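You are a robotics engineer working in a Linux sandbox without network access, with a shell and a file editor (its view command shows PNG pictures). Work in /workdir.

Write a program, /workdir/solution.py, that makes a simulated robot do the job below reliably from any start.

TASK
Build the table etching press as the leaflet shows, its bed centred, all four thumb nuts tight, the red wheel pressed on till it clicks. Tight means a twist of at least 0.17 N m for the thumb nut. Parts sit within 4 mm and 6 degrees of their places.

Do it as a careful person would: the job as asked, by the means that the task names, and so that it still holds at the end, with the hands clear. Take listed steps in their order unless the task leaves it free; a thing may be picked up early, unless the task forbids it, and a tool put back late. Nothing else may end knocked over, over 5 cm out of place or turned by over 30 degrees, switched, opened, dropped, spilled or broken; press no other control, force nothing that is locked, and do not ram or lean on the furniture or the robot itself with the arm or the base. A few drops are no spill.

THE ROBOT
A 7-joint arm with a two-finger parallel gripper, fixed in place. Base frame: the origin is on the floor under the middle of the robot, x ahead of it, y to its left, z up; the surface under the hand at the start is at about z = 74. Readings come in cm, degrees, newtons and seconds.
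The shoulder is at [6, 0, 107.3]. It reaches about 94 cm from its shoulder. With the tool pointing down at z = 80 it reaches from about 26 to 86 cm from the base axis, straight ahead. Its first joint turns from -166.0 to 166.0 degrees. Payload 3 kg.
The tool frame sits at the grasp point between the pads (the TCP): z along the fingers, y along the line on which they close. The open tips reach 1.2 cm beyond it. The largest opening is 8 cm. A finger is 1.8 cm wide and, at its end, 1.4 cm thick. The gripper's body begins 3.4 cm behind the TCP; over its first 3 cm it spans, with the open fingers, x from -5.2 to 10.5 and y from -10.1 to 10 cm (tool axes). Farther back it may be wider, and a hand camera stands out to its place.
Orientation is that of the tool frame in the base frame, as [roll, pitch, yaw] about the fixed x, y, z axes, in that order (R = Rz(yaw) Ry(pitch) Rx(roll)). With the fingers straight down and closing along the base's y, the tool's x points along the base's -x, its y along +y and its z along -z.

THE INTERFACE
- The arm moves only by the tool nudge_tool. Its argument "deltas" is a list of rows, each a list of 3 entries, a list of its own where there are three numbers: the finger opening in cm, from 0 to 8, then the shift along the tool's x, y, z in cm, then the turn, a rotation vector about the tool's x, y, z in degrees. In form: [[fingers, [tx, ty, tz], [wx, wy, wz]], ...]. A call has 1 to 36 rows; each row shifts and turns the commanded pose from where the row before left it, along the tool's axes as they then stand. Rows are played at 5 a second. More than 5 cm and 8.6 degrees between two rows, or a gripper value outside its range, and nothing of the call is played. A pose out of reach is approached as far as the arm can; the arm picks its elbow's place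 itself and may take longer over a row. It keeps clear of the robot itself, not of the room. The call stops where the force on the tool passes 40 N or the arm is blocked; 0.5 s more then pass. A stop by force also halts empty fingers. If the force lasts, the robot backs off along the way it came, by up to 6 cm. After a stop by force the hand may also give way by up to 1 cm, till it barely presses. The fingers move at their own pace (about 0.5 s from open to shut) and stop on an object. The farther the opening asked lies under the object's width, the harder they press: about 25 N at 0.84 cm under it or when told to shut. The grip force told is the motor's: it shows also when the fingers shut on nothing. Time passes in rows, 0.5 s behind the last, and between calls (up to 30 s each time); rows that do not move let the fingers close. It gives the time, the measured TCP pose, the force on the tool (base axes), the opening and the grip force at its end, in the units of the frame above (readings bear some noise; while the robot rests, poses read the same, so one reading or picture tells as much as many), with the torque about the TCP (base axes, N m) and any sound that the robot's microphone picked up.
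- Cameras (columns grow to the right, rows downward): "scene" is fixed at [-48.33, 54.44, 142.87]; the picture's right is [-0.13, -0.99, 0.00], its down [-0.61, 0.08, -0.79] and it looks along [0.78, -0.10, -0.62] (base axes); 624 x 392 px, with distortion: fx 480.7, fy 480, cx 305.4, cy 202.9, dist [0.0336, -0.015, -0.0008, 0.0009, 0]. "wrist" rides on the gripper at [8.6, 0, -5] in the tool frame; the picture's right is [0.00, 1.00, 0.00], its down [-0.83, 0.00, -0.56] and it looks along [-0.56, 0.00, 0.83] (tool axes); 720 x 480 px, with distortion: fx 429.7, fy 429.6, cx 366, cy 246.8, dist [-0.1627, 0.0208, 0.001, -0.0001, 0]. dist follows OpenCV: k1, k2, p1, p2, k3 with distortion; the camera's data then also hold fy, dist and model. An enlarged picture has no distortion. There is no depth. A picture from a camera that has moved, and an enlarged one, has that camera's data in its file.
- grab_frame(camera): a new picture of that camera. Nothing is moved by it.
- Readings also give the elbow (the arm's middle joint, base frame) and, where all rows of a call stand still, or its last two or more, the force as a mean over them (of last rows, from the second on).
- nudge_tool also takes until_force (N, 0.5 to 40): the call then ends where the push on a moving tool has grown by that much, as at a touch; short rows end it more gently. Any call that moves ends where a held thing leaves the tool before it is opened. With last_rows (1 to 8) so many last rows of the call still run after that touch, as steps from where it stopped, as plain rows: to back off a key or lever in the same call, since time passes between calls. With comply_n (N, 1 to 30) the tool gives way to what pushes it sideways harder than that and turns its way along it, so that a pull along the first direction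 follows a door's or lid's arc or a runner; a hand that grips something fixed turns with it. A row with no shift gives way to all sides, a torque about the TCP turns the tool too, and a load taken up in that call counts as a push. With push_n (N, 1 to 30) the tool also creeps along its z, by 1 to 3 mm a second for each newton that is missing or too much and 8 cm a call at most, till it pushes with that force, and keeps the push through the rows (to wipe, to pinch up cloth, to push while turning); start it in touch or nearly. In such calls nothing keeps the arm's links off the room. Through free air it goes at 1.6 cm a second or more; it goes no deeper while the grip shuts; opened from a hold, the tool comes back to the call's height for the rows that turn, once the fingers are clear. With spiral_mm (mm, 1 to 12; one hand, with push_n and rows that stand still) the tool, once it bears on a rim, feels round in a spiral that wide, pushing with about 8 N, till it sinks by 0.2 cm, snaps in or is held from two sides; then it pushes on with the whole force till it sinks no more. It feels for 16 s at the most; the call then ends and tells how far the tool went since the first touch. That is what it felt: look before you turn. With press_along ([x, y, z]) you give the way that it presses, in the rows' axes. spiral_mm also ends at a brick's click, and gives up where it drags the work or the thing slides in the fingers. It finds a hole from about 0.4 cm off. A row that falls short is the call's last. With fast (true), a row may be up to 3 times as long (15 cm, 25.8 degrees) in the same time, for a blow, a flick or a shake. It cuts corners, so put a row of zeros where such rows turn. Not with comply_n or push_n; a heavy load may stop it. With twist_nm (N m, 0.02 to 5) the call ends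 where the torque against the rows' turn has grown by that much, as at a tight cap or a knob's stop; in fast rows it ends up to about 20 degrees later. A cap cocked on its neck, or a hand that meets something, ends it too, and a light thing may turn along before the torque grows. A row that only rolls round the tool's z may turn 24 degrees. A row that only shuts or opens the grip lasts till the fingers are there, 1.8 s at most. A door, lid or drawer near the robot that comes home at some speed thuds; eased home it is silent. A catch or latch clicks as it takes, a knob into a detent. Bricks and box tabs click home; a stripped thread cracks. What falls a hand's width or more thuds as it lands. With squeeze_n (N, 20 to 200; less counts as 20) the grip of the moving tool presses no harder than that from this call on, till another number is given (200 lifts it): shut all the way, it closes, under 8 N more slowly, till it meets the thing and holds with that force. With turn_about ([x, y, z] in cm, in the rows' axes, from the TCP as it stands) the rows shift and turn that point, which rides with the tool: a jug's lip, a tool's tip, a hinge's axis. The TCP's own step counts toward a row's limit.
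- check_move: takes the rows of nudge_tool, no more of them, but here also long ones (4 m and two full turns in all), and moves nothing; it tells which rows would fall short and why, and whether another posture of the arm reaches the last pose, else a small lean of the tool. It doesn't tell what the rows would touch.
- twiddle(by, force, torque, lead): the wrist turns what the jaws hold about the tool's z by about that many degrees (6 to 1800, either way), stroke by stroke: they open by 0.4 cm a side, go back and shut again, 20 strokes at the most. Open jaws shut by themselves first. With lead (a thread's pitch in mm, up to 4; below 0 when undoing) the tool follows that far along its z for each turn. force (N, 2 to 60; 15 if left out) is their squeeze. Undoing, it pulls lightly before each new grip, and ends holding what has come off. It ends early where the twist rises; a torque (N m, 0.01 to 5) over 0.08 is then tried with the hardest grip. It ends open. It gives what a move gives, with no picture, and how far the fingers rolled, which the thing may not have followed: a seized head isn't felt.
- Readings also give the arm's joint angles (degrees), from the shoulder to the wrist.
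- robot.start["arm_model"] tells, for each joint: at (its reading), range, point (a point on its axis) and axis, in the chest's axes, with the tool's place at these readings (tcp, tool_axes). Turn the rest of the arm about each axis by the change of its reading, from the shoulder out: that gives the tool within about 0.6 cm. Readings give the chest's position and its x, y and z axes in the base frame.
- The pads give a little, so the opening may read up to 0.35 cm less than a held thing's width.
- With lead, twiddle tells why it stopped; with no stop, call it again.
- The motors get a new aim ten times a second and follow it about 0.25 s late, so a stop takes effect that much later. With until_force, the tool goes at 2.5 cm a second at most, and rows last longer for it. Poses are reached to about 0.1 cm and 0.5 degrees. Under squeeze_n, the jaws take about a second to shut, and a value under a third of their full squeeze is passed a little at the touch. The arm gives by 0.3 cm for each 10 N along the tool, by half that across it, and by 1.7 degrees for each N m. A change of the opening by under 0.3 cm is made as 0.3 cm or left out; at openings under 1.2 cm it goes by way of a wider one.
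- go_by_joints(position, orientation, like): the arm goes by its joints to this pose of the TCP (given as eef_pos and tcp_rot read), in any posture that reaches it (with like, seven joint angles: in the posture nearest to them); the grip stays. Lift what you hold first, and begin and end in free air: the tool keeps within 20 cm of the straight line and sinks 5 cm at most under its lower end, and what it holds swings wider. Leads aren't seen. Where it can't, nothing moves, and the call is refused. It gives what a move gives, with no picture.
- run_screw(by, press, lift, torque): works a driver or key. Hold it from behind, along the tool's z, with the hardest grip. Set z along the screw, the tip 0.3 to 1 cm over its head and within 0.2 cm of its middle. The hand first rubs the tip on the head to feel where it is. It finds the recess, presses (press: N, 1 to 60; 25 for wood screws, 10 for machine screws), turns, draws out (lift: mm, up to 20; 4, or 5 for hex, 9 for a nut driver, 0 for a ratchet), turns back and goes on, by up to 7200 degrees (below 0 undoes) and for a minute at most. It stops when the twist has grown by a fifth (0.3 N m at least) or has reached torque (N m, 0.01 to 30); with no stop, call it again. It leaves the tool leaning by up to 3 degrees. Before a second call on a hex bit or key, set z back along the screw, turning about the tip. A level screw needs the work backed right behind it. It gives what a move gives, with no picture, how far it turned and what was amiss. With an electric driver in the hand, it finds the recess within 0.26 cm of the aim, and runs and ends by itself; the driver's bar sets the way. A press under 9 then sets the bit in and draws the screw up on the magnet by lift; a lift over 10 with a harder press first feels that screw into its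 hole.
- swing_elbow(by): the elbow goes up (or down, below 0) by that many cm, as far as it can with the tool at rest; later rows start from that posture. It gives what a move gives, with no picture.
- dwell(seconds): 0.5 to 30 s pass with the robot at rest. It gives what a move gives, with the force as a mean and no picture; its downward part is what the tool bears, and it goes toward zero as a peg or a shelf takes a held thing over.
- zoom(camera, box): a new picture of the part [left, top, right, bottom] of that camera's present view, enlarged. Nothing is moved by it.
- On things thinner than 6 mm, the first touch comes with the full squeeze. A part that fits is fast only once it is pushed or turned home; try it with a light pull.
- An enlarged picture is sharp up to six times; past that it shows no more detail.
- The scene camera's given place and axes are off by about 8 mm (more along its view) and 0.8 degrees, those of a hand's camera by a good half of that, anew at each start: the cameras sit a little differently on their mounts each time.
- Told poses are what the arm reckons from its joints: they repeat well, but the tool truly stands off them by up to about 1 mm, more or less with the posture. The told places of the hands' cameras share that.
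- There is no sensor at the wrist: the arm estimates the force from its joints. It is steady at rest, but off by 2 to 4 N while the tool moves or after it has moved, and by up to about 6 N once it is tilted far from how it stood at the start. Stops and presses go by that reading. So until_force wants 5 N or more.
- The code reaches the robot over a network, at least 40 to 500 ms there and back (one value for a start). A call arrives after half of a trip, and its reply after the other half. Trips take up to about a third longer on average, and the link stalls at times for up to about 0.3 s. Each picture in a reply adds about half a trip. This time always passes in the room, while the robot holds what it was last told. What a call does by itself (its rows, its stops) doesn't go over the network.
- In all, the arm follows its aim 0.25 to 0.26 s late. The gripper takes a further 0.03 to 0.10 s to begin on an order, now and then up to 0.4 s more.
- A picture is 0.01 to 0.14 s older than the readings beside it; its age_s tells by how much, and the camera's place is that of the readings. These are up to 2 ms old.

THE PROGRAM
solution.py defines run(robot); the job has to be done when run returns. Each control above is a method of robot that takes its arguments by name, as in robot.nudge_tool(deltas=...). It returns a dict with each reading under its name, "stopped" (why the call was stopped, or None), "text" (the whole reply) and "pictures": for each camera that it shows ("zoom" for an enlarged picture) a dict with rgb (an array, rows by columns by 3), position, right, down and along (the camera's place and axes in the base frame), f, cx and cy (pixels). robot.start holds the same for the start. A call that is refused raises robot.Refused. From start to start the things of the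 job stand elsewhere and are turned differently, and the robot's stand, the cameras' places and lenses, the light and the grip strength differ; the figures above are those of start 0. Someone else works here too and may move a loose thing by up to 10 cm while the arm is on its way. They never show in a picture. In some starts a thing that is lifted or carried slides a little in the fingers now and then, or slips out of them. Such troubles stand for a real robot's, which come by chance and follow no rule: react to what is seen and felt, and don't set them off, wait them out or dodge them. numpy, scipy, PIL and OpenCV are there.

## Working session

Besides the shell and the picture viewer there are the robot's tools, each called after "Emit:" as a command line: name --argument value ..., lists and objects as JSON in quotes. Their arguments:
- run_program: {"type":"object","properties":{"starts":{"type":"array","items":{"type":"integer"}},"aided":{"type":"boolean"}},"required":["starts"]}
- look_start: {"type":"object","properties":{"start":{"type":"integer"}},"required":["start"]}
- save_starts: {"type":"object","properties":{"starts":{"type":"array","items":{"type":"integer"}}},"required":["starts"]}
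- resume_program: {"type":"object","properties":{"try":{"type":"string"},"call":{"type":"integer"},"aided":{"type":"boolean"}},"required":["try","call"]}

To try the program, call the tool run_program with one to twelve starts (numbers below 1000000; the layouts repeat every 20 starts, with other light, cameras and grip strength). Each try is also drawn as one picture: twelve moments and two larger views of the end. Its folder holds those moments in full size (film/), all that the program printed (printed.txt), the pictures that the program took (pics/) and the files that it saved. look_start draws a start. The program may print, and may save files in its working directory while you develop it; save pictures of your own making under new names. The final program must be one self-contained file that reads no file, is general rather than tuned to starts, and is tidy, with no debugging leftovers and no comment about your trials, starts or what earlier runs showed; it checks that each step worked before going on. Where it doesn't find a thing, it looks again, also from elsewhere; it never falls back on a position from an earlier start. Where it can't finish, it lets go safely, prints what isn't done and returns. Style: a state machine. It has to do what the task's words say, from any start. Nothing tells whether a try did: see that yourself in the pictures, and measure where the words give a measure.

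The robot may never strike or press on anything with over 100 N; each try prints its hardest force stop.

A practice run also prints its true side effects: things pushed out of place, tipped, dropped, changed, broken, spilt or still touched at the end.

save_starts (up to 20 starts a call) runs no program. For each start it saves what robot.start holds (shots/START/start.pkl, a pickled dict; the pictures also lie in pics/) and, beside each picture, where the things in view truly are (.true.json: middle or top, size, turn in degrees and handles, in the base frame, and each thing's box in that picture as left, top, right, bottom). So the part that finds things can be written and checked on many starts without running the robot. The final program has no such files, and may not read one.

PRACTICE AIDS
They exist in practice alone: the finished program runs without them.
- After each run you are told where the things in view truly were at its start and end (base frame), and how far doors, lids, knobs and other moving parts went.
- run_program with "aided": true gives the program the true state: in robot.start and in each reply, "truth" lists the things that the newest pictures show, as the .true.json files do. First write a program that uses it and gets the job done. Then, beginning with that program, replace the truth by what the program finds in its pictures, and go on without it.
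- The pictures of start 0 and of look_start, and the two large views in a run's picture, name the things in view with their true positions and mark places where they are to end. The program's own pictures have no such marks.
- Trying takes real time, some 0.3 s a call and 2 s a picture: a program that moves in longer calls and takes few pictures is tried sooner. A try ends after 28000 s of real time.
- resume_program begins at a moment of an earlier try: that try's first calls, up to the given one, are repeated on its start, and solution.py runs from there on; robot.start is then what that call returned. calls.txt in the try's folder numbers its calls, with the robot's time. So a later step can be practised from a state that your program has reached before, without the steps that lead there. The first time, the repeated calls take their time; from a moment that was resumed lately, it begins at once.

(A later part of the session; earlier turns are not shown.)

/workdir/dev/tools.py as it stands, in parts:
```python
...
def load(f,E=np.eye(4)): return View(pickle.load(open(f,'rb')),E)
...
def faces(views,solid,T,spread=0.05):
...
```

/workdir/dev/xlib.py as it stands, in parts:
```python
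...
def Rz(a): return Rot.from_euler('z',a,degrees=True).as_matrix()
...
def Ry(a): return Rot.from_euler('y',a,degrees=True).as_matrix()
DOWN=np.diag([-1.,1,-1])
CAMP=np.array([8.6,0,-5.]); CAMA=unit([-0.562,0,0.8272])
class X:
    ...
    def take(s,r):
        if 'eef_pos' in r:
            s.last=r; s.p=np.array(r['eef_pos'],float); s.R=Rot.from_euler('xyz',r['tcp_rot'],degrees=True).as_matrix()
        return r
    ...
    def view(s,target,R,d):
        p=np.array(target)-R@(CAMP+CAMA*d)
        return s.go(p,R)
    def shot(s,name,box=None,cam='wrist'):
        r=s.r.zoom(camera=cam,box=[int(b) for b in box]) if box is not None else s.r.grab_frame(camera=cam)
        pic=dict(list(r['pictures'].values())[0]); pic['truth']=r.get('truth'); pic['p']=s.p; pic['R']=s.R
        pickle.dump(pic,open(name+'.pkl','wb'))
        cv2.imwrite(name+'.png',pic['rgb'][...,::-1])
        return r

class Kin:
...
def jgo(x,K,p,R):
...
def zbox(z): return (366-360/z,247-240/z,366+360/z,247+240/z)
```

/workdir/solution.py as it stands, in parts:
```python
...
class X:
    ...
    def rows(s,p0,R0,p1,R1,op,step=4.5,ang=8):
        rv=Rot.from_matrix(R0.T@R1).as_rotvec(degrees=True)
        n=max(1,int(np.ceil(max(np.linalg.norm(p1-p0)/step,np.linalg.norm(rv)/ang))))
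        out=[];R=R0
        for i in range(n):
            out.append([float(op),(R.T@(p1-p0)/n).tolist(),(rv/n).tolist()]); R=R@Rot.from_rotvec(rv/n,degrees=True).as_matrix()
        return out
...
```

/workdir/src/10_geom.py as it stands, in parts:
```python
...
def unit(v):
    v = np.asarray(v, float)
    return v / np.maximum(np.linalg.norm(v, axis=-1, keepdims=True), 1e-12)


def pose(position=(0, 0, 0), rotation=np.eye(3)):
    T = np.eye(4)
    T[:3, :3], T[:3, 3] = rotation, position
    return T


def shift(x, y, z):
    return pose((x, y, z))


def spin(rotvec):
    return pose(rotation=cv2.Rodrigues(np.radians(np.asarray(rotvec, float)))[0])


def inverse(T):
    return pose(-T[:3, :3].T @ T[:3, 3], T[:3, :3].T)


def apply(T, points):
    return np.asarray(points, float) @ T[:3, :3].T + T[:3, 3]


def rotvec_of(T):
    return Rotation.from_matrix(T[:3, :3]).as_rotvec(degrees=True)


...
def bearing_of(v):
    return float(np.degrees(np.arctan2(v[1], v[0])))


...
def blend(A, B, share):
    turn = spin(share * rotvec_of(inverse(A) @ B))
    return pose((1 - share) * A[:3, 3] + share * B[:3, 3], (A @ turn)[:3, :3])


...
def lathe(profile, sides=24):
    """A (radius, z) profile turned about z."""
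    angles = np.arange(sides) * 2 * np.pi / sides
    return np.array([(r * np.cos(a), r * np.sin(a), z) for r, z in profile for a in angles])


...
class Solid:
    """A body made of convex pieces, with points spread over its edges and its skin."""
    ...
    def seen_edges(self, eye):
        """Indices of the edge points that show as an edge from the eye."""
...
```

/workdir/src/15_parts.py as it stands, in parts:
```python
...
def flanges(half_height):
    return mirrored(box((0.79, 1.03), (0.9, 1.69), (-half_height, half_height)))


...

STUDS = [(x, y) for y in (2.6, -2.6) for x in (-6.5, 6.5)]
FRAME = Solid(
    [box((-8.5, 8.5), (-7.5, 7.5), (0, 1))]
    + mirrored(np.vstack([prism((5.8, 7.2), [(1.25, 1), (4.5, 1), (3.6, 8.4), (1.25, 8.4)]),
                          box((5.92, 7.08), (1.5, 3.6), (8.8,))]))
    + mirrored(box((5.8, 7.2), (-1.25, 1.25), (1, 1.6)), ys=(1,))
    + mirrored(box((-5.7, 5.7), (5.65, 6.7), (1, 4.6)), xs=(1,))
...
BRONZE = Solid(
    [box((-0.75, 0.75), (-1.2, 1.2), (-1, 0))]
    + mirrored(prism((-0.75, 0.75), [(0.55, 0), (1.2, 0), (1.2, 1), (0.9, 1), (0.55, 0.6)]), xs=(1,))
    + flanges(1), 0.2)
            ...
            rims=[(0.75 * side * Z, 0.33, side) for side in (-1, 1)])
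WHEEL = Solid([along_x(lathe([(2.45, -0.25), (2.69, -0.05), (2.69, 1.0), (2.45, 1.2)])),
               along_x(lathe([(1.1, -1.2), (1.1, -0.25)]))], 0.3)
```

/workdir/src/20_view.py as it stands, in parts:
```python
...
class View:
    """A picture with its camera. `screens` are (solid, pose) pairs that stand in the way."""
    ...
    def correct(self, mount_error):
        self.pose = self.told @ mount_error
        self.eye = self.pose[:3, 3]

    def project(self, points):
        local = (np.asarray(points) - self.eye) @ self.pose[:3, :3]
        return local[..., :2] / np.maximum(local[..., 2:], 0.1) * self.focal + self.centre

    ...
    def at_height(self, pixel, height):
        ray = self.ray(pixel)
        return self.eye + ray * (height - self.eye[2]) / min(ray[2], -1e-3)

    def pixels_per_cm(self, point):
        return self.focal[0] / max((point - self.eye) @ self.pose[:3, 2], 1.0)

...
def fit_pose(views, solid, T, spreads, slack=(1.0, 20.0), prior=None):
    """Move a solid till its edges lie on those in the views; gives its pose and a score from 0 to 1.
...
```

View /workdir/my/b.jpg

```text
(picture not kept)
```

```bash
cd /workdir
python3 - <<'EOF'
s=open('/workdir/src/15_parts.py').read()
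s=s.replace("box((0.8, 1.05), (0.92, 1.7), (-half_height, half_height))","box((0.79, 1.03), (0.9, 1.69), (-half_height, half_height))")
s=s.replace("(-1, -0.1))]","(-1, 0))]").replace("[(0.55, -0.1), (1.2, -0.1),","[(0.55, 0), (1.2, 0),")
s=s.replace("[(2.5, -0.3), (2.7, -0.1), (2.7, 1.0), (2.5, 1.2)]","[(2.45, -0.25), (2.69, -0.05), (2.69, 1.0), (2.45, 1.2)]").replace("(1.1, -0.3)]","(1.1, -0.25)]")
open('/workdir/src/15_parts.py','w').write(s)
EOF
cat > src/25_search.py <<'EOF'
# ---------------------------------------------------------------------------
# Colours, and the search for a solid in a picture
# ---------------------------------------------------------------------------

def ramp(value, zero, one):
    return np.clip((value - zero) / (one - zero), 0, 1)


def hue_saturation_value(rgb):
    return cv2.split(cv2.cvtColor(rgb.astype(np.float32) / 255, cv2.COLOR_RGB2HSV))


def green(rgb):
    hue, saturation, _ = hue_saturation_value(rgb)
    return ramp(np.abs(hue - 150), 50, 30) * ramp(saturation, 0.1, 0.25)


class Plan:
    """A level square of a picture, seen as from above: its colours and its edges by direction."""

    DIRECTIONS = 12

    def __init__(self, view, middle, half_cells, cell):
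        self.view, self.middle, self.half, self.cell = view, np.asarray(middle, float), half_cells, cell
        ticks = np.arange(-half_cells, half_cells + 1) * cell
        ground = self.middle + np.dstack([*np.meshgrid(ticks, ticks), np.zeros((len(ticks), len(ticks)))])
        pixels = view.project(ground).astype(np.float32)
        smooth = cv2.GaussianBlur(view.rgb, (0, 0), max(0.6, 0.4 * cell * view.pixels_per_cm(self.middle)))
        self.rgb = cv2.remap(smooth, pixels, None, cv2.INTER_LINEAR, borderMode=cv2.BORDER_REPLICATE)
        self.shown = ((pixels > 2) & (pixels < view.size - 3)).all(axis=2)
        tone = np.log(self.rgb.astype(np.float32) + 40)
        dx, dy = cv2.Sobel(tone, -1, 1, 0) / 4, cv2.Sobel(tone, -1, 0, 1) / 4
        xx, yy, xy = (dx * dx).sum(2), (dy * dy).sum(2), (dx * dy).sum(2)
        strength = self.shown * (xx + yy) / (xx + yy + 0.15 ** 2)
        direction = np.arctan2(2 * xy, xx - yy) / 2
        self.edges = []
        for k in range(self.DIRECTIONS):
            own = (strength * np.cos(direction - k * np.pi / self.DIRECTIONS) ** 8).astype(np.float32)
            self.edges.append(0.3 * own + 0.7 * cv2.dilate(own, np.ones((3, 3))))

    def cells(self, points):
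        """Where points show, in cells from the middle."""
        rays = points - self.view.eye
        ground = self.view.eye + rays * (self.middle[2] - self.view.eye[2]) / rays[:, 2:]
        return (ground - self.middle)[:, :2] / self.cell

    def scores(self, solid, T, colour, reach):
        """How well the solid fits at each shift of up to `reach` cells from pose T."""
        def mean_over(layers, cells):
            corners = np.clip(np.round(cells).astype(int) + self.half - reach, 0, 2 * (self.half - reach))
            size = 2 * reach + 1
            return sum(layer[y:y + size, x:x + size] for layer, (x, y) in zip(layers, corners)) / len(cells)

        def some(items, count):
            return items[np.linspace(0, len(items) - 1, count).astype(int)]

        index = some(solid.seen_edges(apply(inverse(T), self.view.eye)), 90)
        points = apply(T, solid.points[index])
        cells = self.cells(points)
        along = self.cells(points + 0.01 * solid.tangents[index] @ T[:3, :3].T) - cells
        kinds = np.round(np.arctan2(along[:, 0], -along[:, 1]) * self.DIRECTIONS / np.pi).astype(int)
        by_edges = mean_over([self.edges[k % self.DIRECTIONS] for k in kinds], cells)
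        if colour is None:
            return by_edges
        shape = np.zeros(self.shown.shape, np.uint8)
        for piece in solid.pieces:
            outline = cv2.convexHull(np.round(self.cells(apply(T, piece)) + self.half).astype(np.int32))
            cv2.fillConvexPoly(shape, outline, 1)
        ring = cv2.dilate(shape, np.ones((7, 7))) - cv2.dilate(shape, np.ones((3, 3)))
        inside, outside = (mean_over([colour] * 50, some(np.argwhere(mask)[:, ::-1] - self.half, 50))
                           for mask in (shape, ring))
        return 0.6 * by_edges + 0.4 * (inside - outside)


def search(view, solid, colour, turns, middle, reach, cell, peaks=1):
    """Try a solid in each of the turns within `reach` of a point; gives (score, pose), best first."""
    cells = int(np.ceil(reach / cell))
    slant = max(abs(unit(middle - view.eye)[2]), 0.4)
    plan = Plan(view, middle, cells + int(solid.radius / slant / cell) + 5, cell)
    tint = None if colour is None else (colour(plan.rgb) * plan.shown).astype(np.float32)
    found = []
    for turn in turns:
        T = pose(middle, turn[:3, :3])
        scores = plan.scores(solid, T, tint, cells)
        for _ in range(peaks):
            y, x = np.unravel_index(scores.argmax(), scores.shape)
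            found.append((float(scores[y, x]), shift((x - cells) * cell, (y - cells) * cell, 0) @ T))
            cv2.circle(scores, (int(x), int(y)), int(2 / cell), -1, -1)
    return sorted(found, key=lambda item: -item[0])


def spot_frame(view, bench_height):
    """The frame's rough pose from one picture, its y away from the robot, with a score."""
    mask = cv2.morphologyEx((green(view.rgb) > 0.5).astype(np.uint8), cv2.MORPH_OPEN, np.ones((3, 3)))
    _, _, stats, middles = cv2.connectedComponentsWithStats(mask)
    best = (0.0, None)
    for area, pixel in zip(stats[1:, cv2.CC_STAT_AREA], middles[1:]):
        middle = view.at_height(pixel, bench_height + 4)
        if np.hypot(*middle[:2]) < 100 and 70 < area / view.pixels_per_cm(middle) ** 2 < 500:
            turns = [spin(Z * (bearing_of(middle) + angle)) for angle in range(-180, 0, 6)]
            found = search(view, FRAME, green, turns, middle - 3.1 * Z, 7, 0.4)[0]
            best = max(best, found, key=lambda item: item[0])
    return best


EOF
cat > /tmp/a.py <<'EOF'
exec(open('/workdir/dev/tools.py').read())
import json,time
for s in range(20):
    d=pickle.load(open(f'shots/{s}/start.pkl','rb'))
    t=json.load(open(f'shots/{s}/pics/000_scene.true.json'))['things']
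    fr=[x for x in t if x['name']=='table press frame']
    c,yaw=(np.array(fr[0]['centre'][:2]),fr[0]['yaw']) if fr else (np.array([46.3,50.6]),-45)
    o=''
    for cam in ('scene','wrist'):
        t0=time.time();sc,T=spot_frame(View(d['pictures'][cam]),74)
        o+=f' | {sc:.2f} '+(f'{np.round(T[:2,3]-c,1)} {bearing_of(T[:3,0])-yaw:.0f} {time.time()-t0:.1f}s' if T is not None else '')
    print(s,o)
EOF
python3 /tmp/a.py
```

```text
0  | 0.77 [0.9 0.9] 1 0.1s | 0.65 [-0.7  0. ] 0 0.1s
1  | 0.73 [ 0.1 -0.9] 2 0.1s | 0.75 [0.2 0.1] -0 0.1s
2  | 0.79 [ 0.1 -0.1] -1 0.1s | 0.49 [-0.3  0.5] 4 0.1s
3  | 0.76 [0.7 0.1] -1 0.1s | 0.77 [ 1.6 -0.2] -2 0.1s
4  | 0.70 [-1.5  0.9] 2 0.1s | 0.00 
5  | 0.00  | 0.64 [-0.  -0.3] -3 0.1s
6  | 0.78 [-0.8  1. ] 2 0.1s | 0.76 [0.8 0.1] -2 0.1s
7  | 0.71 [-1.3  0.8] 1 0.1s | 0.76 [-0.3 -0.8] -0 0.1s
8  | 0.69 [0.9 1.6] 0 0.1s | 0.76 [-0.1 -0. ] 3 0.1s
9  | 0.72 [ 2.2 -0.9] -2 0.1s | 0.54 [-0.4  0.5] -3 0.1s
10  | 0.77 [-1.3  0.6] 1 0.1s | 0.74 [-0.  0.] 2 0.1s
11  | 0.73 [-0.4 -0.6] -1 0.1s | 0.00 
12  | 0.73 [-3.   5.7] 2 0.1s | 0.00 
13  | 0.74 [ 1.6 -1.6] 2 0.1s | 0.37 [ 7.8 -5.7] 4 0.1s
14  | 0.75 [1.1 0.2] 1 0.1s | 0.75 [-0.6 -0.3] -2 0.1s
15  | 0.74 [ 0.4 -0.7] -0 0.1s | 0.76 [0.5 0. ] 2 0.1s
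16  | 0.71 [ 3.2 -2.3] 2 0.1s | 0.00 
17  | 0.73 [-0.2 -0.8] -3 0.1s | 0.60 [-0.3  0.4] -4 0.1s
18  | 0.75 [ 0.9 -0.3] -1 0.1s | 0.71 [-0.2  0.1] -1 0.1s
19  | 0.00  | 0.63 [-0.6  0. ] 5 0.1s
```

```bash
cd /workdir && python3 - <<'EOF'
s=open('/workdir/src/25_search.py').read()
i=s.index('def spot_frame')
s=s[:i]+'''def spot_frame(view, bench_height):
    """The frame's rough pose from one picture, its y away from the robot, with a score."""
    plan = Plan(view, (0, 0, bench_height + 4), 100, 1.0)
    greenness = cv2.blur((green(plan.rgb) * plan.shown).astype(np.float32), (17, 17))
    found = []
    for _ in range(3):
        y, x = np.unravel_index(greenness.argmax(), greenness.shape)
        cv2.circle(greenness, (int(x), int(y)), 14, 0, -1)
        middle = np.array([x - plan.half, y - plan.half, bench_height + BOARD_THICKNESS])
        turns = [spin(Z * (bearing_of(middle) + angle)) for angle in range(-180, 0, 6)]
        found += search(view, FRAME, green, turns, middle, 7, 0.4)
    return max(found, key=lambda item: item[0])


'''
open('/workdir/src/25_search.py','w').write(s)
s=open('/workdir/src/15_parts.py').read()
s=s.replace("STUDS = [","BOARD_THICKNESS = 0.9\nSTUDS = [")
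open('/workdir/src/15_parts.py','w').write(s)
EOF
python3 /tmp/a.py | cut -c1-30 | paste - - ; cat > /tmp/b.py <<'EOF'
exec(open('/workdir/dev/tools.py').read())
for n in ['fr0','fr1','fr2','fr3','br0','ro0']:
    p=pickle.load(open(f'runs/004_start1/{n}.pkl','rb'));v=View(p);M=inverse(pose(p['p'],p['R']))@v.told
    print(M[:3,3],M[:3,2],M[:3,0])
for s in range(6):
    d=pickle.load(open(f'shots/{s}/start.pkl','rb'));v=View(d['pictures']['wrist'])
    M=inverse(pose(d['eef_pos'],Rotation.from_euler('xyz',d['tcp_rot'],degrees=True).as_matrix()))@v.told
    print(s,M[:3,3],M[:3,2],M[:3,0])
ims=[]
import json
for s in range(20):
    d=pickle.load(open(f'shots/{s}/start.pkl','rb'));v=View(d['pictures']['scene']);sc,F=spot_frame(v,74)
    xs,ys=np.meshgrid(np.arange(-75,75,.4),np.arange(45,-35,-.4))
    px=v.project(apply(F,np.dstack([xs,ys,xs*0-.9]))).astype(np.float32)
    im=cv2.remap(v.rgb,px,None,1)[...,::-1].copy()
    for x in (-45,45): im[::4,int((x+75)/.4)]=(255,0,255)
    for y in (15,-25): im[int((45-y)/.4),::4]=(255,0,255)
    ims.append(im)
cv2.imwrite('my/a.jpg',np.vstack([np.hstack(ims[i:i+4]) for i in range(0,20,4)]))
EOF
python3 /tmp/b.py
```

```text
0  | 0.78 [0.5 0.9] 1 0.4s | 0	1  | 0.74 [-0.2 -1. ] -3 0.3s 
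2  | 0.78 [ 0.3 -0.1] -1 0.3s 	3  | 0.74 [0.9 0. ] -1 0.3s | 
4  | 0.65 [-1.1  1. ] -1 0.3s 	5  | 0.68 [-0.9  0.4] 4 0.3s |
6  | 0.76 [-0.4  0.5] 4 0.3s |	7  | 0.72 [-1.   0.7] 1 0.3s |
8  | 0.69 [0.5 1.8] -1 0.3s | 	9  | 0.72 [ 2.5 -0.9] 3 0.3s |
10  | 0.76 [-1.2  0.2] 2 0.3s 	11  | 0.74 [-0.4 -0.4] -1 0.4s
12  | 0.72 [-2.9  5.4] 1 0.3s 	13  | 0.74 [ 2.1 -1.4] 0 0.4s 
14  | 0.74 [ 1.2 -0.2] 1 0.3s 	15  | 0.74 [ 0.8 -0.8] -0 0.3s
16  | 0.73 [ 3.5 -2. ] 0 0.4s 	17  | 0.74 [-0.7 -0.8] -4 0.3s
18  | 0.77 [ 0.5 -0.4] -2 0.3s	19  | 0.65 [-2.5 -0.2] 2 0.3s 
[ 8.494  0.056 -5.018] [-0.563  0.003  0.827] [ 0.001  1.    -0.003]
[ 8.582  0.02  -4.976] [-0.562  0.002  0.827] [ 0.     1.    -0.002]
[ 8.55  -0.048 -4.984] [-0.563 -0.002  0.826] [-0.001  1.     0.002]
[ 8.665  0.094 -4.979] [-0.561  0.001  0.828] [-0.     1.    -0.001]
[ 8.579  0.059 -5.027] [-0.565  0.001  0.825] [ 0.     1.    -0.001]
[ 8.551  0.056 -5.022] [-0.563  0.002  0.827] [ 0.001  1.    -0.002]
0 [ 8.74  0.04 -4.95] [-0.562 -0.     0.827] [0. 1. 0.]
1 [ 8.62  0.07 -4.96] [-0.562  0.002  0.827] [-0.     1.    -0.003]
2 [ 8.66  0.09 -4.98] [-0.563  0.002  0.826] [ 0.001  1.    -0.001]
3 [ 8.61 -0.1  -4.99] [-0.562 -0.001  0.827] [-0.     1.     0.001]
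4 [ 8.49 -0.02 -4.96] [-0.563  0.001  0.826] [-0.     1.    -0.001]
5 [ 8.751 -0.031 -4.955] [-0.563 -0.001  0.827] [-0.001  1.     0.001]
```

View /workdir/my/a.jpg

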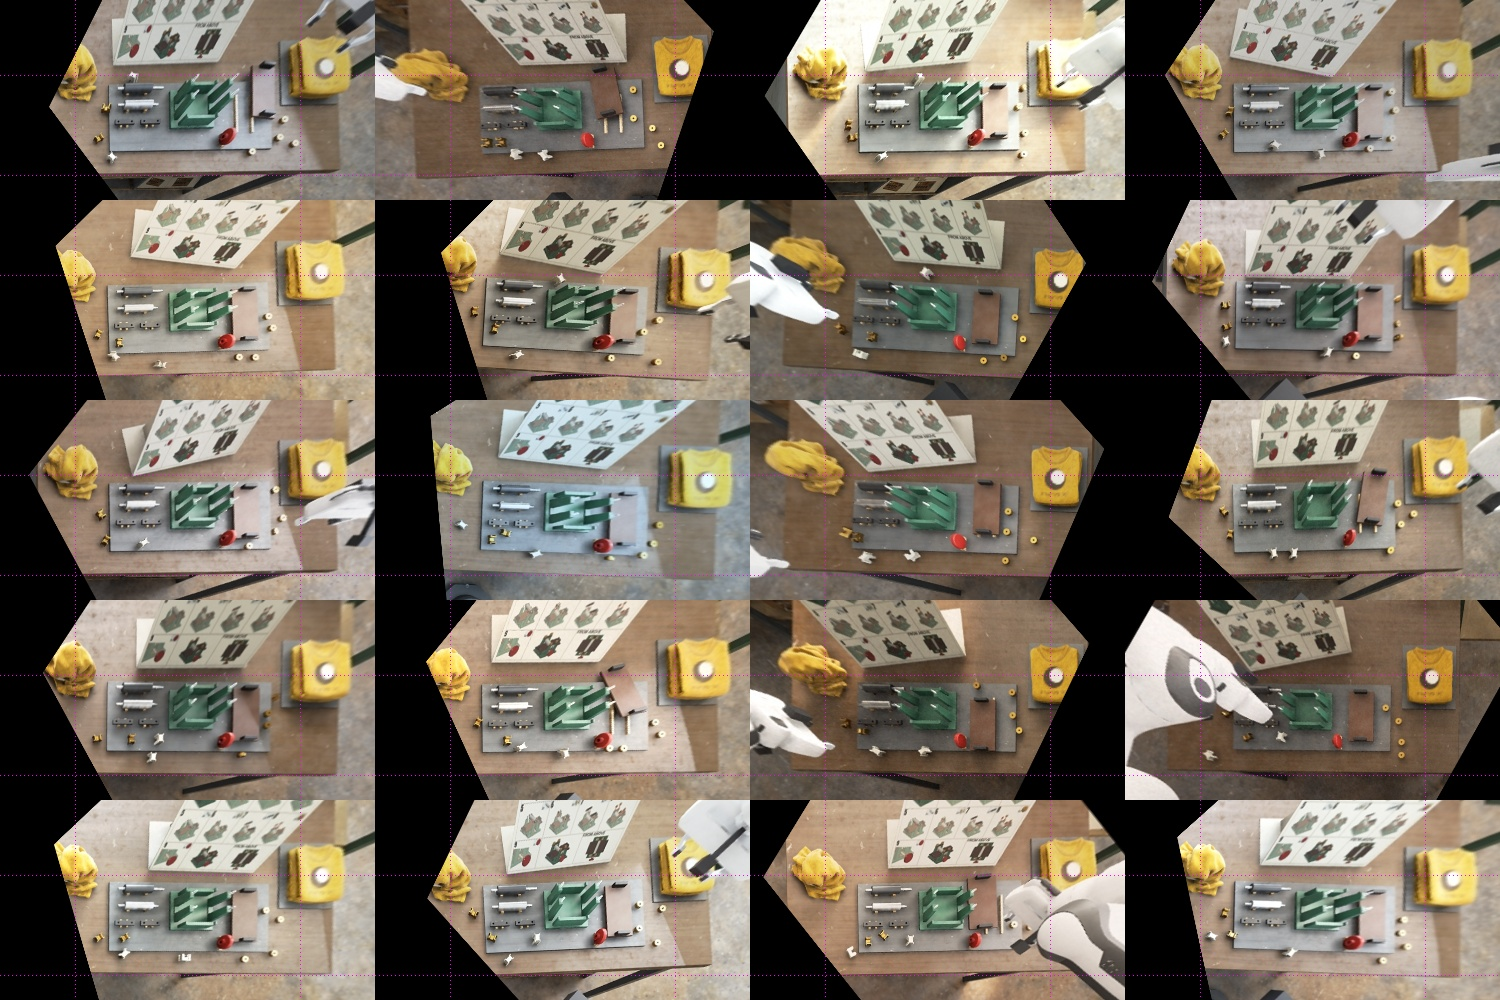

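```bash
cd /workdir
cat > dev/x4.py <<'EOF'
def run(robot):
    x=X(robot);K=Kin(robot.start)
    F=Rz(-45); o=np.array([42.8,40.0,0])
    R=Rz(45)@Ry(5)@DOWN
    p=o+[0,0,81]-R@(CAMP+CAMA*24)
    jgo(x,K,p,R); rng=np.random.default_rng(0); L=[]
    for i in range(26):
        d=np.zeros(3) if i<5 else (np.array([.03,0,0]) if i<11 else rng.normal(0,.4,3))
        r=x.take(robot.nudge_tool(deltas=[[8,d.tolist(),[0,0,0]]])); p=p+R@d
        p1=x.p
        r=x.take(robot.dwell(seconds=0.5))
        x.shot(f's{i:02d}',zbox(1.2)); L.append((p,R,p1,r['joint angles'],r['ft_force'],r['chest position']))
    pickle.dump(L,open('L.pkl','wb'))
EOF
cat dev/xlib.py dev/x4.py > solution.py
```

```text
(no output)
```

Emit:
run_program --starts '[1]' --aided true

```text
start 1: the program ran to its end; ended at 70 s after 79 calls; force stops 0; side effects: none; picture: runs/006_start1/film.png
truly, at the start (base frame, cm): bronze lower bearing middle [14.5, 52.0, 75.9], turned -45.0 degrees; nylon upper bearing middle [18.9, 40.9, 75.8], turned -78.0 degrees; black yoke middle [20.5, 55.2, 76.2], turned 45.0 degrees; bronze lower bearing middle [18.4, 48.1, 75.9], turned -45.0 degrees; nylon upper bearing middle [26.3, 32.3, 75.8], turned -19.0 degrees; black yoke middle [27.6, 48.1, 76.2], turned 45.0 degrees; dark drive roller middle [34.0, 60.0, 76.5], turned -135.0 degrees; bright top roller middle [28.6, 56.2, 76.5], turned -134.0 degrees; press bed middle [60.2, 31.1, 77.0], turned -32.0 degrees; thumb nut middle [59.6, 1.9, 74.7], turned 24.0 degrees; thumb nut middle [62.2, 8.9, 74.7], turned -32.0 degrees; thumb nut middle [60.1, 16.4, 75.6], turned 108.0 degrees; thumb nut middle [68.1, 24.0, 75.6], turned -45.0 degrees; red hand wheel middle [41.9, 23.3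, 77.5], turned 45.0 degrees; table press frame middle [42.8, 40.0, 80.4], turned -45.0 degrees; table press board middle [41.4, 38.5, 75.0], turned -45.0 degrees
truly, at the end (base frame, cm): bronze lower bearing middle [14.5, 52.0, 75.9], turned -45.0 degrees; nylon upper bearing middle [18.9, 40.9, 75.8], turned -78.0 degrees; black yoke middle [20.5, 55.2, 76.2], turned 45.0 degrees; bronze lower bearing middle [18.4, 48.1, 75.9], turned -45.0 degrees; nylon upper bearing middle [26.3, 32.3, 75.8], turned -19.0 degrees; black yoke middle [27.6, 48.1, 76.2], turned 45.0 degrees; dark drive roller middle [34.0, 60.0, 76.5], turned -135.0 degrees; bright top roller middle [28.6, 56.2, 76.5], turned -134.0 degrees; press bed middle [60.2, 31.1, 77.0], turned -32.0 degrees; thumb nut middle [59.6, 1.9, 74.7], turned 24.0 degrees; thumb nut middle [62.2, 8.9, 74.7], turned -32.0 degrees; thumb nut middle [60.1, 16.4, 75.6], turned 108.0 degrees; thumb nut middle [68.1, 24.0, 75.6], turned -45.0 degrees; red hand wheel middle [41.9, 23.3, 77.5], turned 45.0 degrees; table press frame middle [42.8, 40.0, 80.4], turned -45.0 degrees; table press board middle [41.4, 38.5, 75.0], turned -45.0 degrees
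jgo err [ 0.03 -0.01 -0.01] [ 0.1  0.2 -0.2] [ 4.  0. -4. -0.  1.  0. -0.] 2.2 None
```

```bash
cd /workdir && cat > /tmp/b.py <<'EOF'
exec(open('/workdir/dev/tools.py').read())
np.set_printoptions(precision=2)
F,E=pickle.load(open('/tmp/FE.pkl','rb'))
L=pickle.load(open('runs/006_start1/L.pkl','rb'))
M=pose([8.6,0,-5],np.array([[0,1,0],[-.8271,0,-.562],[-.562,0,.8271]]).T)
for i,(pc,Rc,p1,q,f,ch) in enumerate(L):
    p=pickle.load(open(f'runs/006_start1/s{i:02d}.pkl','rb'));v=View(p,E)
    T,s=fit_pose([v],FRAME,F,[.2,.1,.1,.07,.05]+[.04]*12)
    C=inverse(pose(pc,Rc)); vis=C@F@inverse(T)@v.told@inverse(M); cam=C@v.told@inverse(M); eef=C@pose(p['p'],p['R'])
    print(i,'vis',vis[:3,3],rotvec_of(vis),'cam',cam[:3,3],rotvec_of(cam),'eef',eef[:3,3],rotvec_of(eef),'F',(inverse(F)@T)[:3,3],f)
EOF
python3 /tmp/b.py
```

```text
0 vis [ 0.22  0.1  -0.01] [-0.06 -0.62  0.3 ] cam [-0.06  0.06  0.02] [-0.27  0.06  0.25] eef [-0.    0.01  0.  ] [-0.13  0.1   0.3 ] F [-0.05  0.02 -0.09] [0.3, -0.5, -1.2]
1 vis [ 0.22  0.09 -0.01] [-0.09 -0.59  0.31] cam [-0.06  0.06  0.02] [-0.27  0.06  0.25] eef [-0.    0.02  0.  ] [-0.13  0.1   0.3 ] F [-0.05  0.03 -0.09] [0.2, -0.6, -1.2]
2 vis [ 0.23  0.1  -0.  ] [-0.05 -0.64  0.29] cam [-0.06  0.06  0.02] [-0.27  0.06  0.25] eef [-0.    0.01  0.  ] [-0.13  0.1   0.3 ] F [-0.05  0.02 -0.09] [0.2, -0.5, -1.1]
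3 vis [ 0.23  0.1  -0.01] [-0.07 -0.63  0.31] cam [-0.06  0.06  0.02] [-0.26  0.06  0.25] eef [-0.    0.02  0.  ] [-0.13  0.1   0.3 ] F [-0.05  0.02 -0.09] [0.2, -0.6, -1.2]
4 vis [ 0.22  0.09 -0.01] [-0.09 -0.59  0.31] cam [-0.06  0.06  0.02] [-0.27  0.06  0.25] eef [-0.    0.02  0.  ] [-0.12  0.1   0.2 ] F [-0.05  0.03 -0.09] [0.1, -0.4, -1.2]
5 vis [ 0.19  0.09 -0.01] [-0.08 -0.6   0.3 ] cam [-0.09  0.06  0.02] [-0.26  0.06  0.25] eef [-0.03  0.02  0.  ] [-0.13  0.1   0.3 ] F [-0.05  0.03 -0.09] [0.1, -0.6, -1.2]
6 vis [ 0.16  0.09 -0.01] [-0.09 -0.59  0.31] cam [-0.12  0.06  0.02] [-0.27  0.06  0.25] eef [-0.06  0.02  0.  ] [-0.12  0.1   0.2 ] F [-0.05  0.03 -0.09] [0.3, -0.5, -1.3]
7 vis [ 0.23  0.13 -0.  ] [-0.07 -0.63  0.33] cam [-0.05  0.1   0.02] [-0.27  0.04  0.23] eef [0.02 0.04 0.03] [-0.12  0.1   0.2 ] F [-0.05  0.02 -0.09] [0.7, -0.6, -0.7]
8 vis [0.2  0.13 0.  ] [-0.06 -0.65  0.31] cam [-0.08  0.1   0.02] [-0.27  0.04  0.23] eef [-0.02  0.04  0.03] [-0.12  0.1   0.2 ] F [-0.05  0.02 -0.09] [0.6, -0.6, -0.7]
9 vis [ 0.17  0.13 -0.  ] [-0.07 -0.63  0.32] cam [-0.11  0.1   0.02] [-0.27  0.04  0.23] eef [-0.04  0.04  0.03] [-0.12  0.1   0.2 ] F [-0.05  0.02 -0.09] [0.6, -0.6, -0.8]
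10 vis [0.25 0.08 0.01] [-0.04 -0.59  0.3 ] cam [-0.01  0.05  0.03] [-0.27  0.05  0.23] eef [ 0.03 -0.01  0.01] [-0.12  0.1   0.2 ] F [-0.06  0.02 -0.08] [0.4, -0.2, -0.1]
11 vis [ 0.19  0.14 -0.04] [-0.01 -0.6   0.3 ] cam [-0.1  0.1 -0. ] [-0.27  0.06  0.23] eef [-0.03  0.04 -0.04] [-0.12  0.1   0.2 ] F [-0.06  0.04 -0.11] [0.2, -0.3, 1.0]
12 vis [ 0.23  0.13 -0.04] [-0.05 -0.6   0.28] cam [-0.03  0.08 -0.03] [-0.28  0.05  0.23] eef [ 0.02  0.03 -0.01] [-0.12  0.1   0.2 ] F [-0.04  0.02 -0.07] [-1.1, -0.2, 1.1]
13 vis [0.23 0.1  0.05] [-0.06 -0.62  0.28] cam [-0.06  0.07  0.06] [-0.28  0.05  0.23] eef [ 0.01 -0.01  0.05] [-0.12  0.1   0.2 ] F [-0.06  0.03 -0.09] [0.1, -0.2, -0.3]
14 vis [0.19 0.12 0.  ] [-0.07 -0.61  0.26] cam [-0.09  0.08 -0.  ] [-0.27  0.04  0.25] eef [-0.04  0.01  0.01] [-0.12  0.1   0.2 ] F [-0.03  0.04 -0.07] [-1.5, 0.8, 0.0]
15 vis [0.23 0.1  0.  ] [-0.03 -0.55  0.27] cam [-0.05  0.05  0.01] [-0.27  0.05  0.24] eef [ 0.01 -0.03  0.04] [-0.12  0.1   0.2 ] F [-0.05  0.05 -0.06] [-1.7, -0.9, -0.5]
16 vis [ 0.21  0.1  -0.02] [-0.04 -0.49  0.31] cam [-0.06  0.07 -0.  ] [-0.27  0.05  0.22] eef [ 0.   -0.02 -0.  ] [-0.12  0.1   0.2 ] F [-0.06  0.06 -0.07] [-2.7, 0.0, 0.3]
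17 vis [0.17 0.1  0.  ] [ 0.01 -0.5   0.23] cam [-0.1   0.06  0.01] [-0.28  0.03  0.24] eef [-0.02  0.    0.01] [-0.12  0.1   0.2 ] F [-0.07  0.07 -0.06] [-1.0, 0.0, -0.5]
18 vis [0.21 0.11 0.01] [-0.06 -0.47  0.27] cam [-0.05  0.08  0.02] [-0.26  0.05  0.24] eef [0.01 0.02 0.02] [-0.12  0.1   0.2 ] F [-0.05  0.05 -0.07] [0.2, 0.8, -0.1]
19 vis [0.2 0.1 0. ] [-0.06 -0.51  0.25] cam [-0.06  0.06 -0.  ] [-0.26  0.05  0.24] eef [-0.   -0.    0.01] [-0.12  0.1   0.2 ] F [-0.04  0.05 -0.05] [-0.2, 1.2, -1.0]
20 vis [ 0.2   0.13 -0.02] [-0.07 -0.53  0.28] cam [-0.09  0.09 -0.02] [-0.28  0.02  0.24] eef [ 0.01  0.02 -0.  ] [-0.12  0.1   0.2 ] F [-0.04  0.07 -0.06] [-1.2, 1.3, 0.4]
21 vis [ 0.19  0.09 -0.02] [ 0.01 -0.52  0.27] cam [-0.08  0.05 -0.02] [-0.27  0.04  0.22] eef [-0.01 -0.02  0.01] [-0.12  0.1   0.2 ] F [-0.07  0.07 -0.06] [-1.7, 0.2, 0.6]
22 vis [ 0.23  0.08 -0.01] [-0.02 -0.62  0.27] cam [-0.06  0.03  0.01] [-0.26  0.07  0.23] eef [ 0.   -0.02  0.  ] [-0.12  0.1   0.2 ] F [-0.04  0.03 -0.08] [-0.9, -0.3, 1.1]
23 vis [ 0.2   0.16 -0.02] [ 0.01 -0.48  0.27] cam [-0.05  0.11 -0.01] [-0.27  0.04  0.24] eef [-0.03  0.04 -0.03] [-0.12  0.1   0.2 ] F [-0.06  0.05 -0.06] [-1.6, -0.9, -0.8]
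24 vis [ 0.14  0.15 -0.01] [-0.05 -0.53  0.3 ] cam [-0.11  0.12  0.01] [-0.26  0.04  0.23] eef [-0.06  0.03  0.01] [-0.12  0.1   0.2 ] F [-0.05  0.05 -0.08] [-2.5, -0.5, -0.4]
25 vis [ 0.22  0.06 -0.04] [-0.07 -0.58  0.27] cam [-0.05  0.03 -0.01] [-0.28  0.07  0.22] eef [ 0.   -0.03 -0.  ] [-0.12  0.1   0.2 ] F [-0.05  0.02 -0.1 ] [-0.3, -0.4, -0.7]
```

```bash
cd /workdir && df -h . | tail -1; ls runs/006_start1/pics | head -6
cat > src/30_arm.py <<'EOF'
# ---------------------------------------------------------------------------
# The robot: its shape, its kinematics and its plain moves
# ---------------------------------------------------------------------------

FINGERS_DOWN = spin(Y * 180)
CAMERA_SLANT = 34.2
CAMERA = shift(8.6, 0, -5) @ spin(Y * -CAMERA_SLANT) @ spin(Z * 90)
HAND = Solid([
    np.vstack([box((-1.9, 1.9), (-10.1, 10.1), (-3.5,)), box((-2.9, 2.9), (-10.4, 10.4), (-11,))]),
    box((-5.2, -2.4), (-2, 2), (-9.1, -4.8)),
    apply(CAMERA, box((-2.1, 2.1), (-1.3, 1.3), (-2.7, 0))),
    np.vstack([box((2.4,), (-0.8, 0.8), (-9.3, -8)), box((8.3,), (-0.8, 0.8), (-7.2, -5.9))]),
    lathe([(7.5, -11), (7.5, -15), (5.5, -20)], 8)], 0.6)
FINGER = Solid([
    np.vstack([box((-0.9, 0.9), (0, 1.45), (-0.6, 1.0)), box((-0.7, 0.7), (0, 1.45), (1.2,))]),
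    np.vstack([box((-0.9, 0.9), (0.8, 1.6), (-0.6,)), box((-1.1, 1.1), (1.7, 2.65), (-2.3,))]),
    box((-1.1, 1.1), (1.2, 2.65), (-3.6, -2.3))], 0.2)


def hand_bodies(tool, opening):
    """The hand's body and its two fingers as (solid, pose) pairs."""
    aside = shift(0, opening / 2, 0)
    return [(HAND, tool), (FINGER, tool @ aside), (FINGER, tool @ spin(Z * 180) @ aside)]


def too_close(first, second, margin):
    """Whether two (solid, pose) pairs come within a margin of each other."""
    if np.linalg.norm(first[1][:3, 3] - second[1][:3, 3]) > first[0].radius + second[0].radius + margin:
        return False
    for (solid, T), (other, other_T) in ((first, second), (second, first)):
        points = apply(inverse(T) @ other_T, other.skin)
        near = ((points > solid.corners.min(0) - margin) & (points < solid.corners.max(0) + margin)).all(axis=1)
        if near.any() and solid.distance(points[near]).min() < margin:
            return True
    return False


class Kinematics:
    def __init__(self, start):
        model = start["arm_model"]
        chest = pose(start["chest position"], np.array(start["chest axes"]).T)
        self.zero, self.limits = np.array(model["at"]), np.array(model["range"])
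        self.points, self.axes = apply(chest, model["point"]), unit(model["axis"]) @ chest[:3, :3].T
        self.tool = chest @ pose(model["tcp"], Rotation.from_matrix(np.array(model["tool_axes"]).T).as_matrix())

    def forward(self, joints):
        """The tool's pose, and each joint's axis and place."""
        turns = Rotation.from_rotvec(self.axes * (joints - self.zero)[:, None], degrees=True).as_matrix()
        R, t, axes, points = np.eye(3), np.zeros(3), [], []
        for turn, axis, point in zip(turns, self.axes, self.points):
            axes.append(R @ axis)
            points.append(R @ point + t)
            t, R = t + R @ (point - turn @ point), R @ turn
        return pose(t, R) @ self.tool, np.array(axes), np.array(points)

    def follow(self, target, joints, margin=3):
        """Joint angles for a pose, near the given ones and with the same third joint, or None."""
        last = np.inf
        for round_ in range(40):
            tool, axes, points = self.forward(joints)
            error = np.r_[(target - tool)[:3, 3] / 30, np.radians(rotvec_of(target @ inverse(tool)))]
            size = np.linalg.norm(error)
            if size < 2e-3:
                return joints
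            if round_ > 8 and size > 0.97 * last:
                break
            J = np.vstack([np.cross(axes, tool[:3, 3] - points).T / 30, axes.T]) * (1, 1, 0, 1, 1, 1, 1)
            step = np.degrees(J.T @ np.linalg.solve(J @ J.T + 1e-3 * np.eye(6), error))
            low = np.maximum(self.limits[:, 0] + margin, (-360, -360, -360, 30 + margin, -360, -360, -360))
            joints = np.clip(joints + step * min(1, 35 / np.abs(step).max()), low, self.limits[:, 1] - margin)
            last = size
        return None

    def solve(self, target, margin=5):
        """Joint angles for a pose with the elbow up, or None."""
        wrist = apply(target, -21 * Z) - self.points[0]
        if np.linalg.norm(wrist) > 81:
            return None
        heading = bearing_of(wrist)
        middle = self.limits[6].mean()
        roll = (heading - bearing_of(target[:3, 1]) + 90 - middle + 180) % 360 + middle - 180
        for swivel in (0, 35, -35):
            joints = self.follow(target, np.array([heading - swivel / 2, 20, swivel, 100, 0, 60, roll]), margin)
            if joints is not None:
                return joints
        return None


class Arm:
    def __init__(self, robot):
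        self.robot = robot
        self.kinematics = Kinematics(robot.start)
        self.mount_error = np.eye(4)
        self.lens = View(robot.start["pictures"]["wrist"])
        self.aim = np.eye(4)
        self.read(robot.start)
        self.asked_opening = min(self.opening, 8.0)

    def read(self, reply):
        self.reply = reply
        self.pose = pose(reply["eef_pos"], Rotation.from_euler("xyz", reply["tcp_rot"], degrees=True).as_matrix())
        self.joints = np.array(reply["joint angles"], float)
        self.force = np.array(reply["ft_force"], float)
        self.opening = reply["opening"]
        distance, angle = gap(self.aim, self.pose)
        if reply["stopped"] or distance > 0.4 or angle > 1.5:
            self.aim = self.pose
        return reply

    def rows_to(self, target, step):
        distance, angle = gap(self.aim, target)
        count = int(max(distance / step, angle / min(8.3, 4 * step))) + 1
        path = [blend(self.aim, target, k / count) for k in range(count + 1)]
        self.aim = target
        changes = [inverse(a) @ b for a, b in zip(path, path[1:])]
        return [[self.asked_opening, c[:3, 3].tolist(), rotvec_of(c).tolist()] for c in changes]

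    def still_rows(self, count):
        return [[self.asked_opening, [0, 0, 0], [0, 0, 0]]] * count

    def play(self, rows, **options):
        """Play rows; gives why they were stopped, or None."""
        for first in range(0, len(rows), 36):
            reply = self.robot.nudge_tool(deltas=rows[first:first + 36], **options)
            if reply["stopped"]:
                break
        return self.read(reply)["stopped"]

    def move(self, target, step=3.0, **options):
        return self.play(self.rows_to(target, step), **options)

    def move_by_joints(self, target, joints):
        self.aim = target
        angles = Rotation.from_matrix(target[:3, :3]).as_euler("xyz", degrees=True)
        return self.read(self.robot.go_by_joints(
            position=target[:3, 3].tolist(), orientation=angles.tolist(), like=joints.tolist()))["stopped"]

    def set_fingers(self, opening, **options):
        self.asked_opening = float(np.clip(opening, 0, 8))
        return self.play(self.still_rows(2), **options)

    def picture(self, points=None):
        """A wrist picture, enlarged round the given points."""
        if points is None:
            picture = self.robot.grab_frame(camera="wrist")["pictures"]["wrist"]
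        else:
            self.lens.told = self.pose @ CAMERA
            self.lens.correct(self.mount_error)
            pixels, size = self.lens.project(points), self.lens.size
            half = size / 2 * np.clip((np.ptp(pixels, axis=0) / size).max(), 1 / 5, 1)
            middle = np.clip((pixels.min(0) + pixels.max(0)) / 2, half, size - half)
            corners = np.round(np.r_[middle - half, middle + half]).astype(int).tolist()
            picture = self.robot.zoom(camera="wrist", box=corners)["pictures"]["zoom"]
        return View(picture, self.mount_error, hand_bodies(self.pose, self.opening)[1:])


EOF
cat > dev/hook.py <<'EOF'
# --- dev only: keeps each picture's data
import pickle as _pk
_META=[]
def _save(name,view,arm,**k):
    _META.append(dict(name=name,told=view.told,focal=view.focal,centre=view.centre,tool=arm.pose,aim=arm.aim,opening=arm.opening,joints=arm.joints,E=arm.mount_error,
        png=cv2.imencode('.png',view.rgb)[1],**k))
def _dump(): _pk.dump(_META,open('meta.pkl','wb'))
EOF
cat >> dev/tools.py <<'EOF'
def meta(run):
    return pickle.load(open(glob.glob(f'/workdir/runs/{run:03d}_*/meta.pkl')[0],'rb'))
def mview(m,E=None,told=None):
    T=m['told'] if told is None else told
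    return View(dict(rgb=cv2.imdecode(m['png'],1),right=T[:3,0],down=T[:3,1],along=T[:3,2],position=T[:3,3],f=m['focal'][0],fy=m['focal'][1],cx=m['centre'][0],cy=m['centre'][1]),
        m['E'] if E is None else E,hand_bodies(m['tool'],m['opening'])[1:])
def sheet(ims,out,cols,w,labels=None):
    o=[]
    for i,im in enumerate(ims):
        h=w*2//3; s=min(w/im.shape[1],h/im.shape[0]); im=cv2.resize(im,None,fx=s,fy=s,interpolation=cv2.INTER_AREA)[:h,:w]
        c=np.zeros((h,w,3),np.uint8); c[:im.shape[0],:im.shape[1]]=im
        if labels: cv2.putText(c,str(labels[i]),(3,13),0,0.42,(0,0,0),3);cv2.putText(c,str(labels[i]),(3,13),0,0.42,(0,255,255),1)
        o.append(c)
    while len(o)%cols: o.append(o[0]*0)
    cv2.imwrite(out,np.vstack([np.hstack(o[i:i+cols]) for i in range(0,len(o),cols)]))
EOF
cat > dev/x5.py <<'EOF'
def run(robot):
    arm=Arm(robot); K=arm.kinematics
    sc,F=spot_frame(View(robot.start['pictures']['scene']),74)
    truth=robot.start['truth']; truth=truth['things'] if isinstance(truth,dict) else truth
    def look(name,p,az,slants,d,rad=None,**k):
        for da in (0,20,-20,40,-40):
          for sl in slants:
            T=pose(p)@spin(Z*(az+da))@spin(Y*(CAMERA_SLANT-sl))@FINGERS_DOWN@pose(-apply(CAMERA,Z*d))
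            q=K.solve(T)
            if q is not None: break
          if q is not None: break
        else: print('unreach',name); return
        safe=92
        if arm.pose[2,3]<safe: arm.move(shift(0,0,safe-arm.pose[2,3])@arm.aim)
        U=shift(0,0,max(0,safe-T[2,3]))@T; qu=K.follow(U,q)
        if qu is None: print('unreach2',name); return
        try: arm.move_by_joints(U,qu)
        except robot.Refused as e: print(name,e); return
        if T[2,3]<safe: arm.move(T)
        v=arm.picture(None if rad is None else p+rad*unit(box((-1,0,1),(-1,0,1),(-1,0,1))))
        _save(name,v,arm,F=F,target=p,**k); return v
    v=look('first',apply(F,(0,0,4)),bearing_of(F[:3,1]),[15,25,34],34,truth=truth)
    sc,F=spot_frame(v,74); F,sc=fit_pose([v],FRAME,F,[.5,.4,.3,.2,.2,.1,.1],((2,2,.3),(.01,.01,10)))
    a=bearing_of(F[:3,1])
    for i,(p,az,sl,d) in enumerate([((0,0,6),70,34,23),((0,0,6),0,48,28),((0,0,6),-70,34,23),((0,0,6),-100,10,23),((0,0,6),0,5,22),((6.5,0,9),0,34,15),((-6.5,0,9),0,34,15),((6.5,0,9),90,34,15),((-6.5,0,9),-90,34,15)]):
        look(f'cal{i}',apply(F,p),a+az,[sl,sl+10,sl-10,34],d,9.5 if d>20 else 5.5)
    for i,x in enumerate((-30,0,30)):
        look(f'survey{i}',apply(F,(x,0,0)),a,[10,20,30,40],40)
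        if i==1:
            for op in (8,4,1.5):
                arm.set_fingers(op); _save(f'pad{op}',arm.picture(apply(arm.pose,box((-1.5,1.5),(-op/2-2,op/2+2),(-1.5,2)))),arm)
            arm.set_fingers(8)
    for t in sorted(truth,key=lambda t:apply(inverse(F),t['centre'])[0]):
        if 'table' in t['name'] or 'shirt' in t['name']: continue
        big=max(t['size'])
        look(t['name'],np.array(t['centre']),bearing_of(t['centre']),[20,34,45],22 if big<10 else 28,big/2+2,truth=t)
    _dump()
EOF
cat src/[0-8]*.py dev/hook.py dev/x5.py > solution.py
```

```text
/dev/vda        252G  1.6G   80G   2% /
000_scene.json
000_scene.png
000_wrist.json
000_wrist.png
004_zoom.json
004_zoom.png
```

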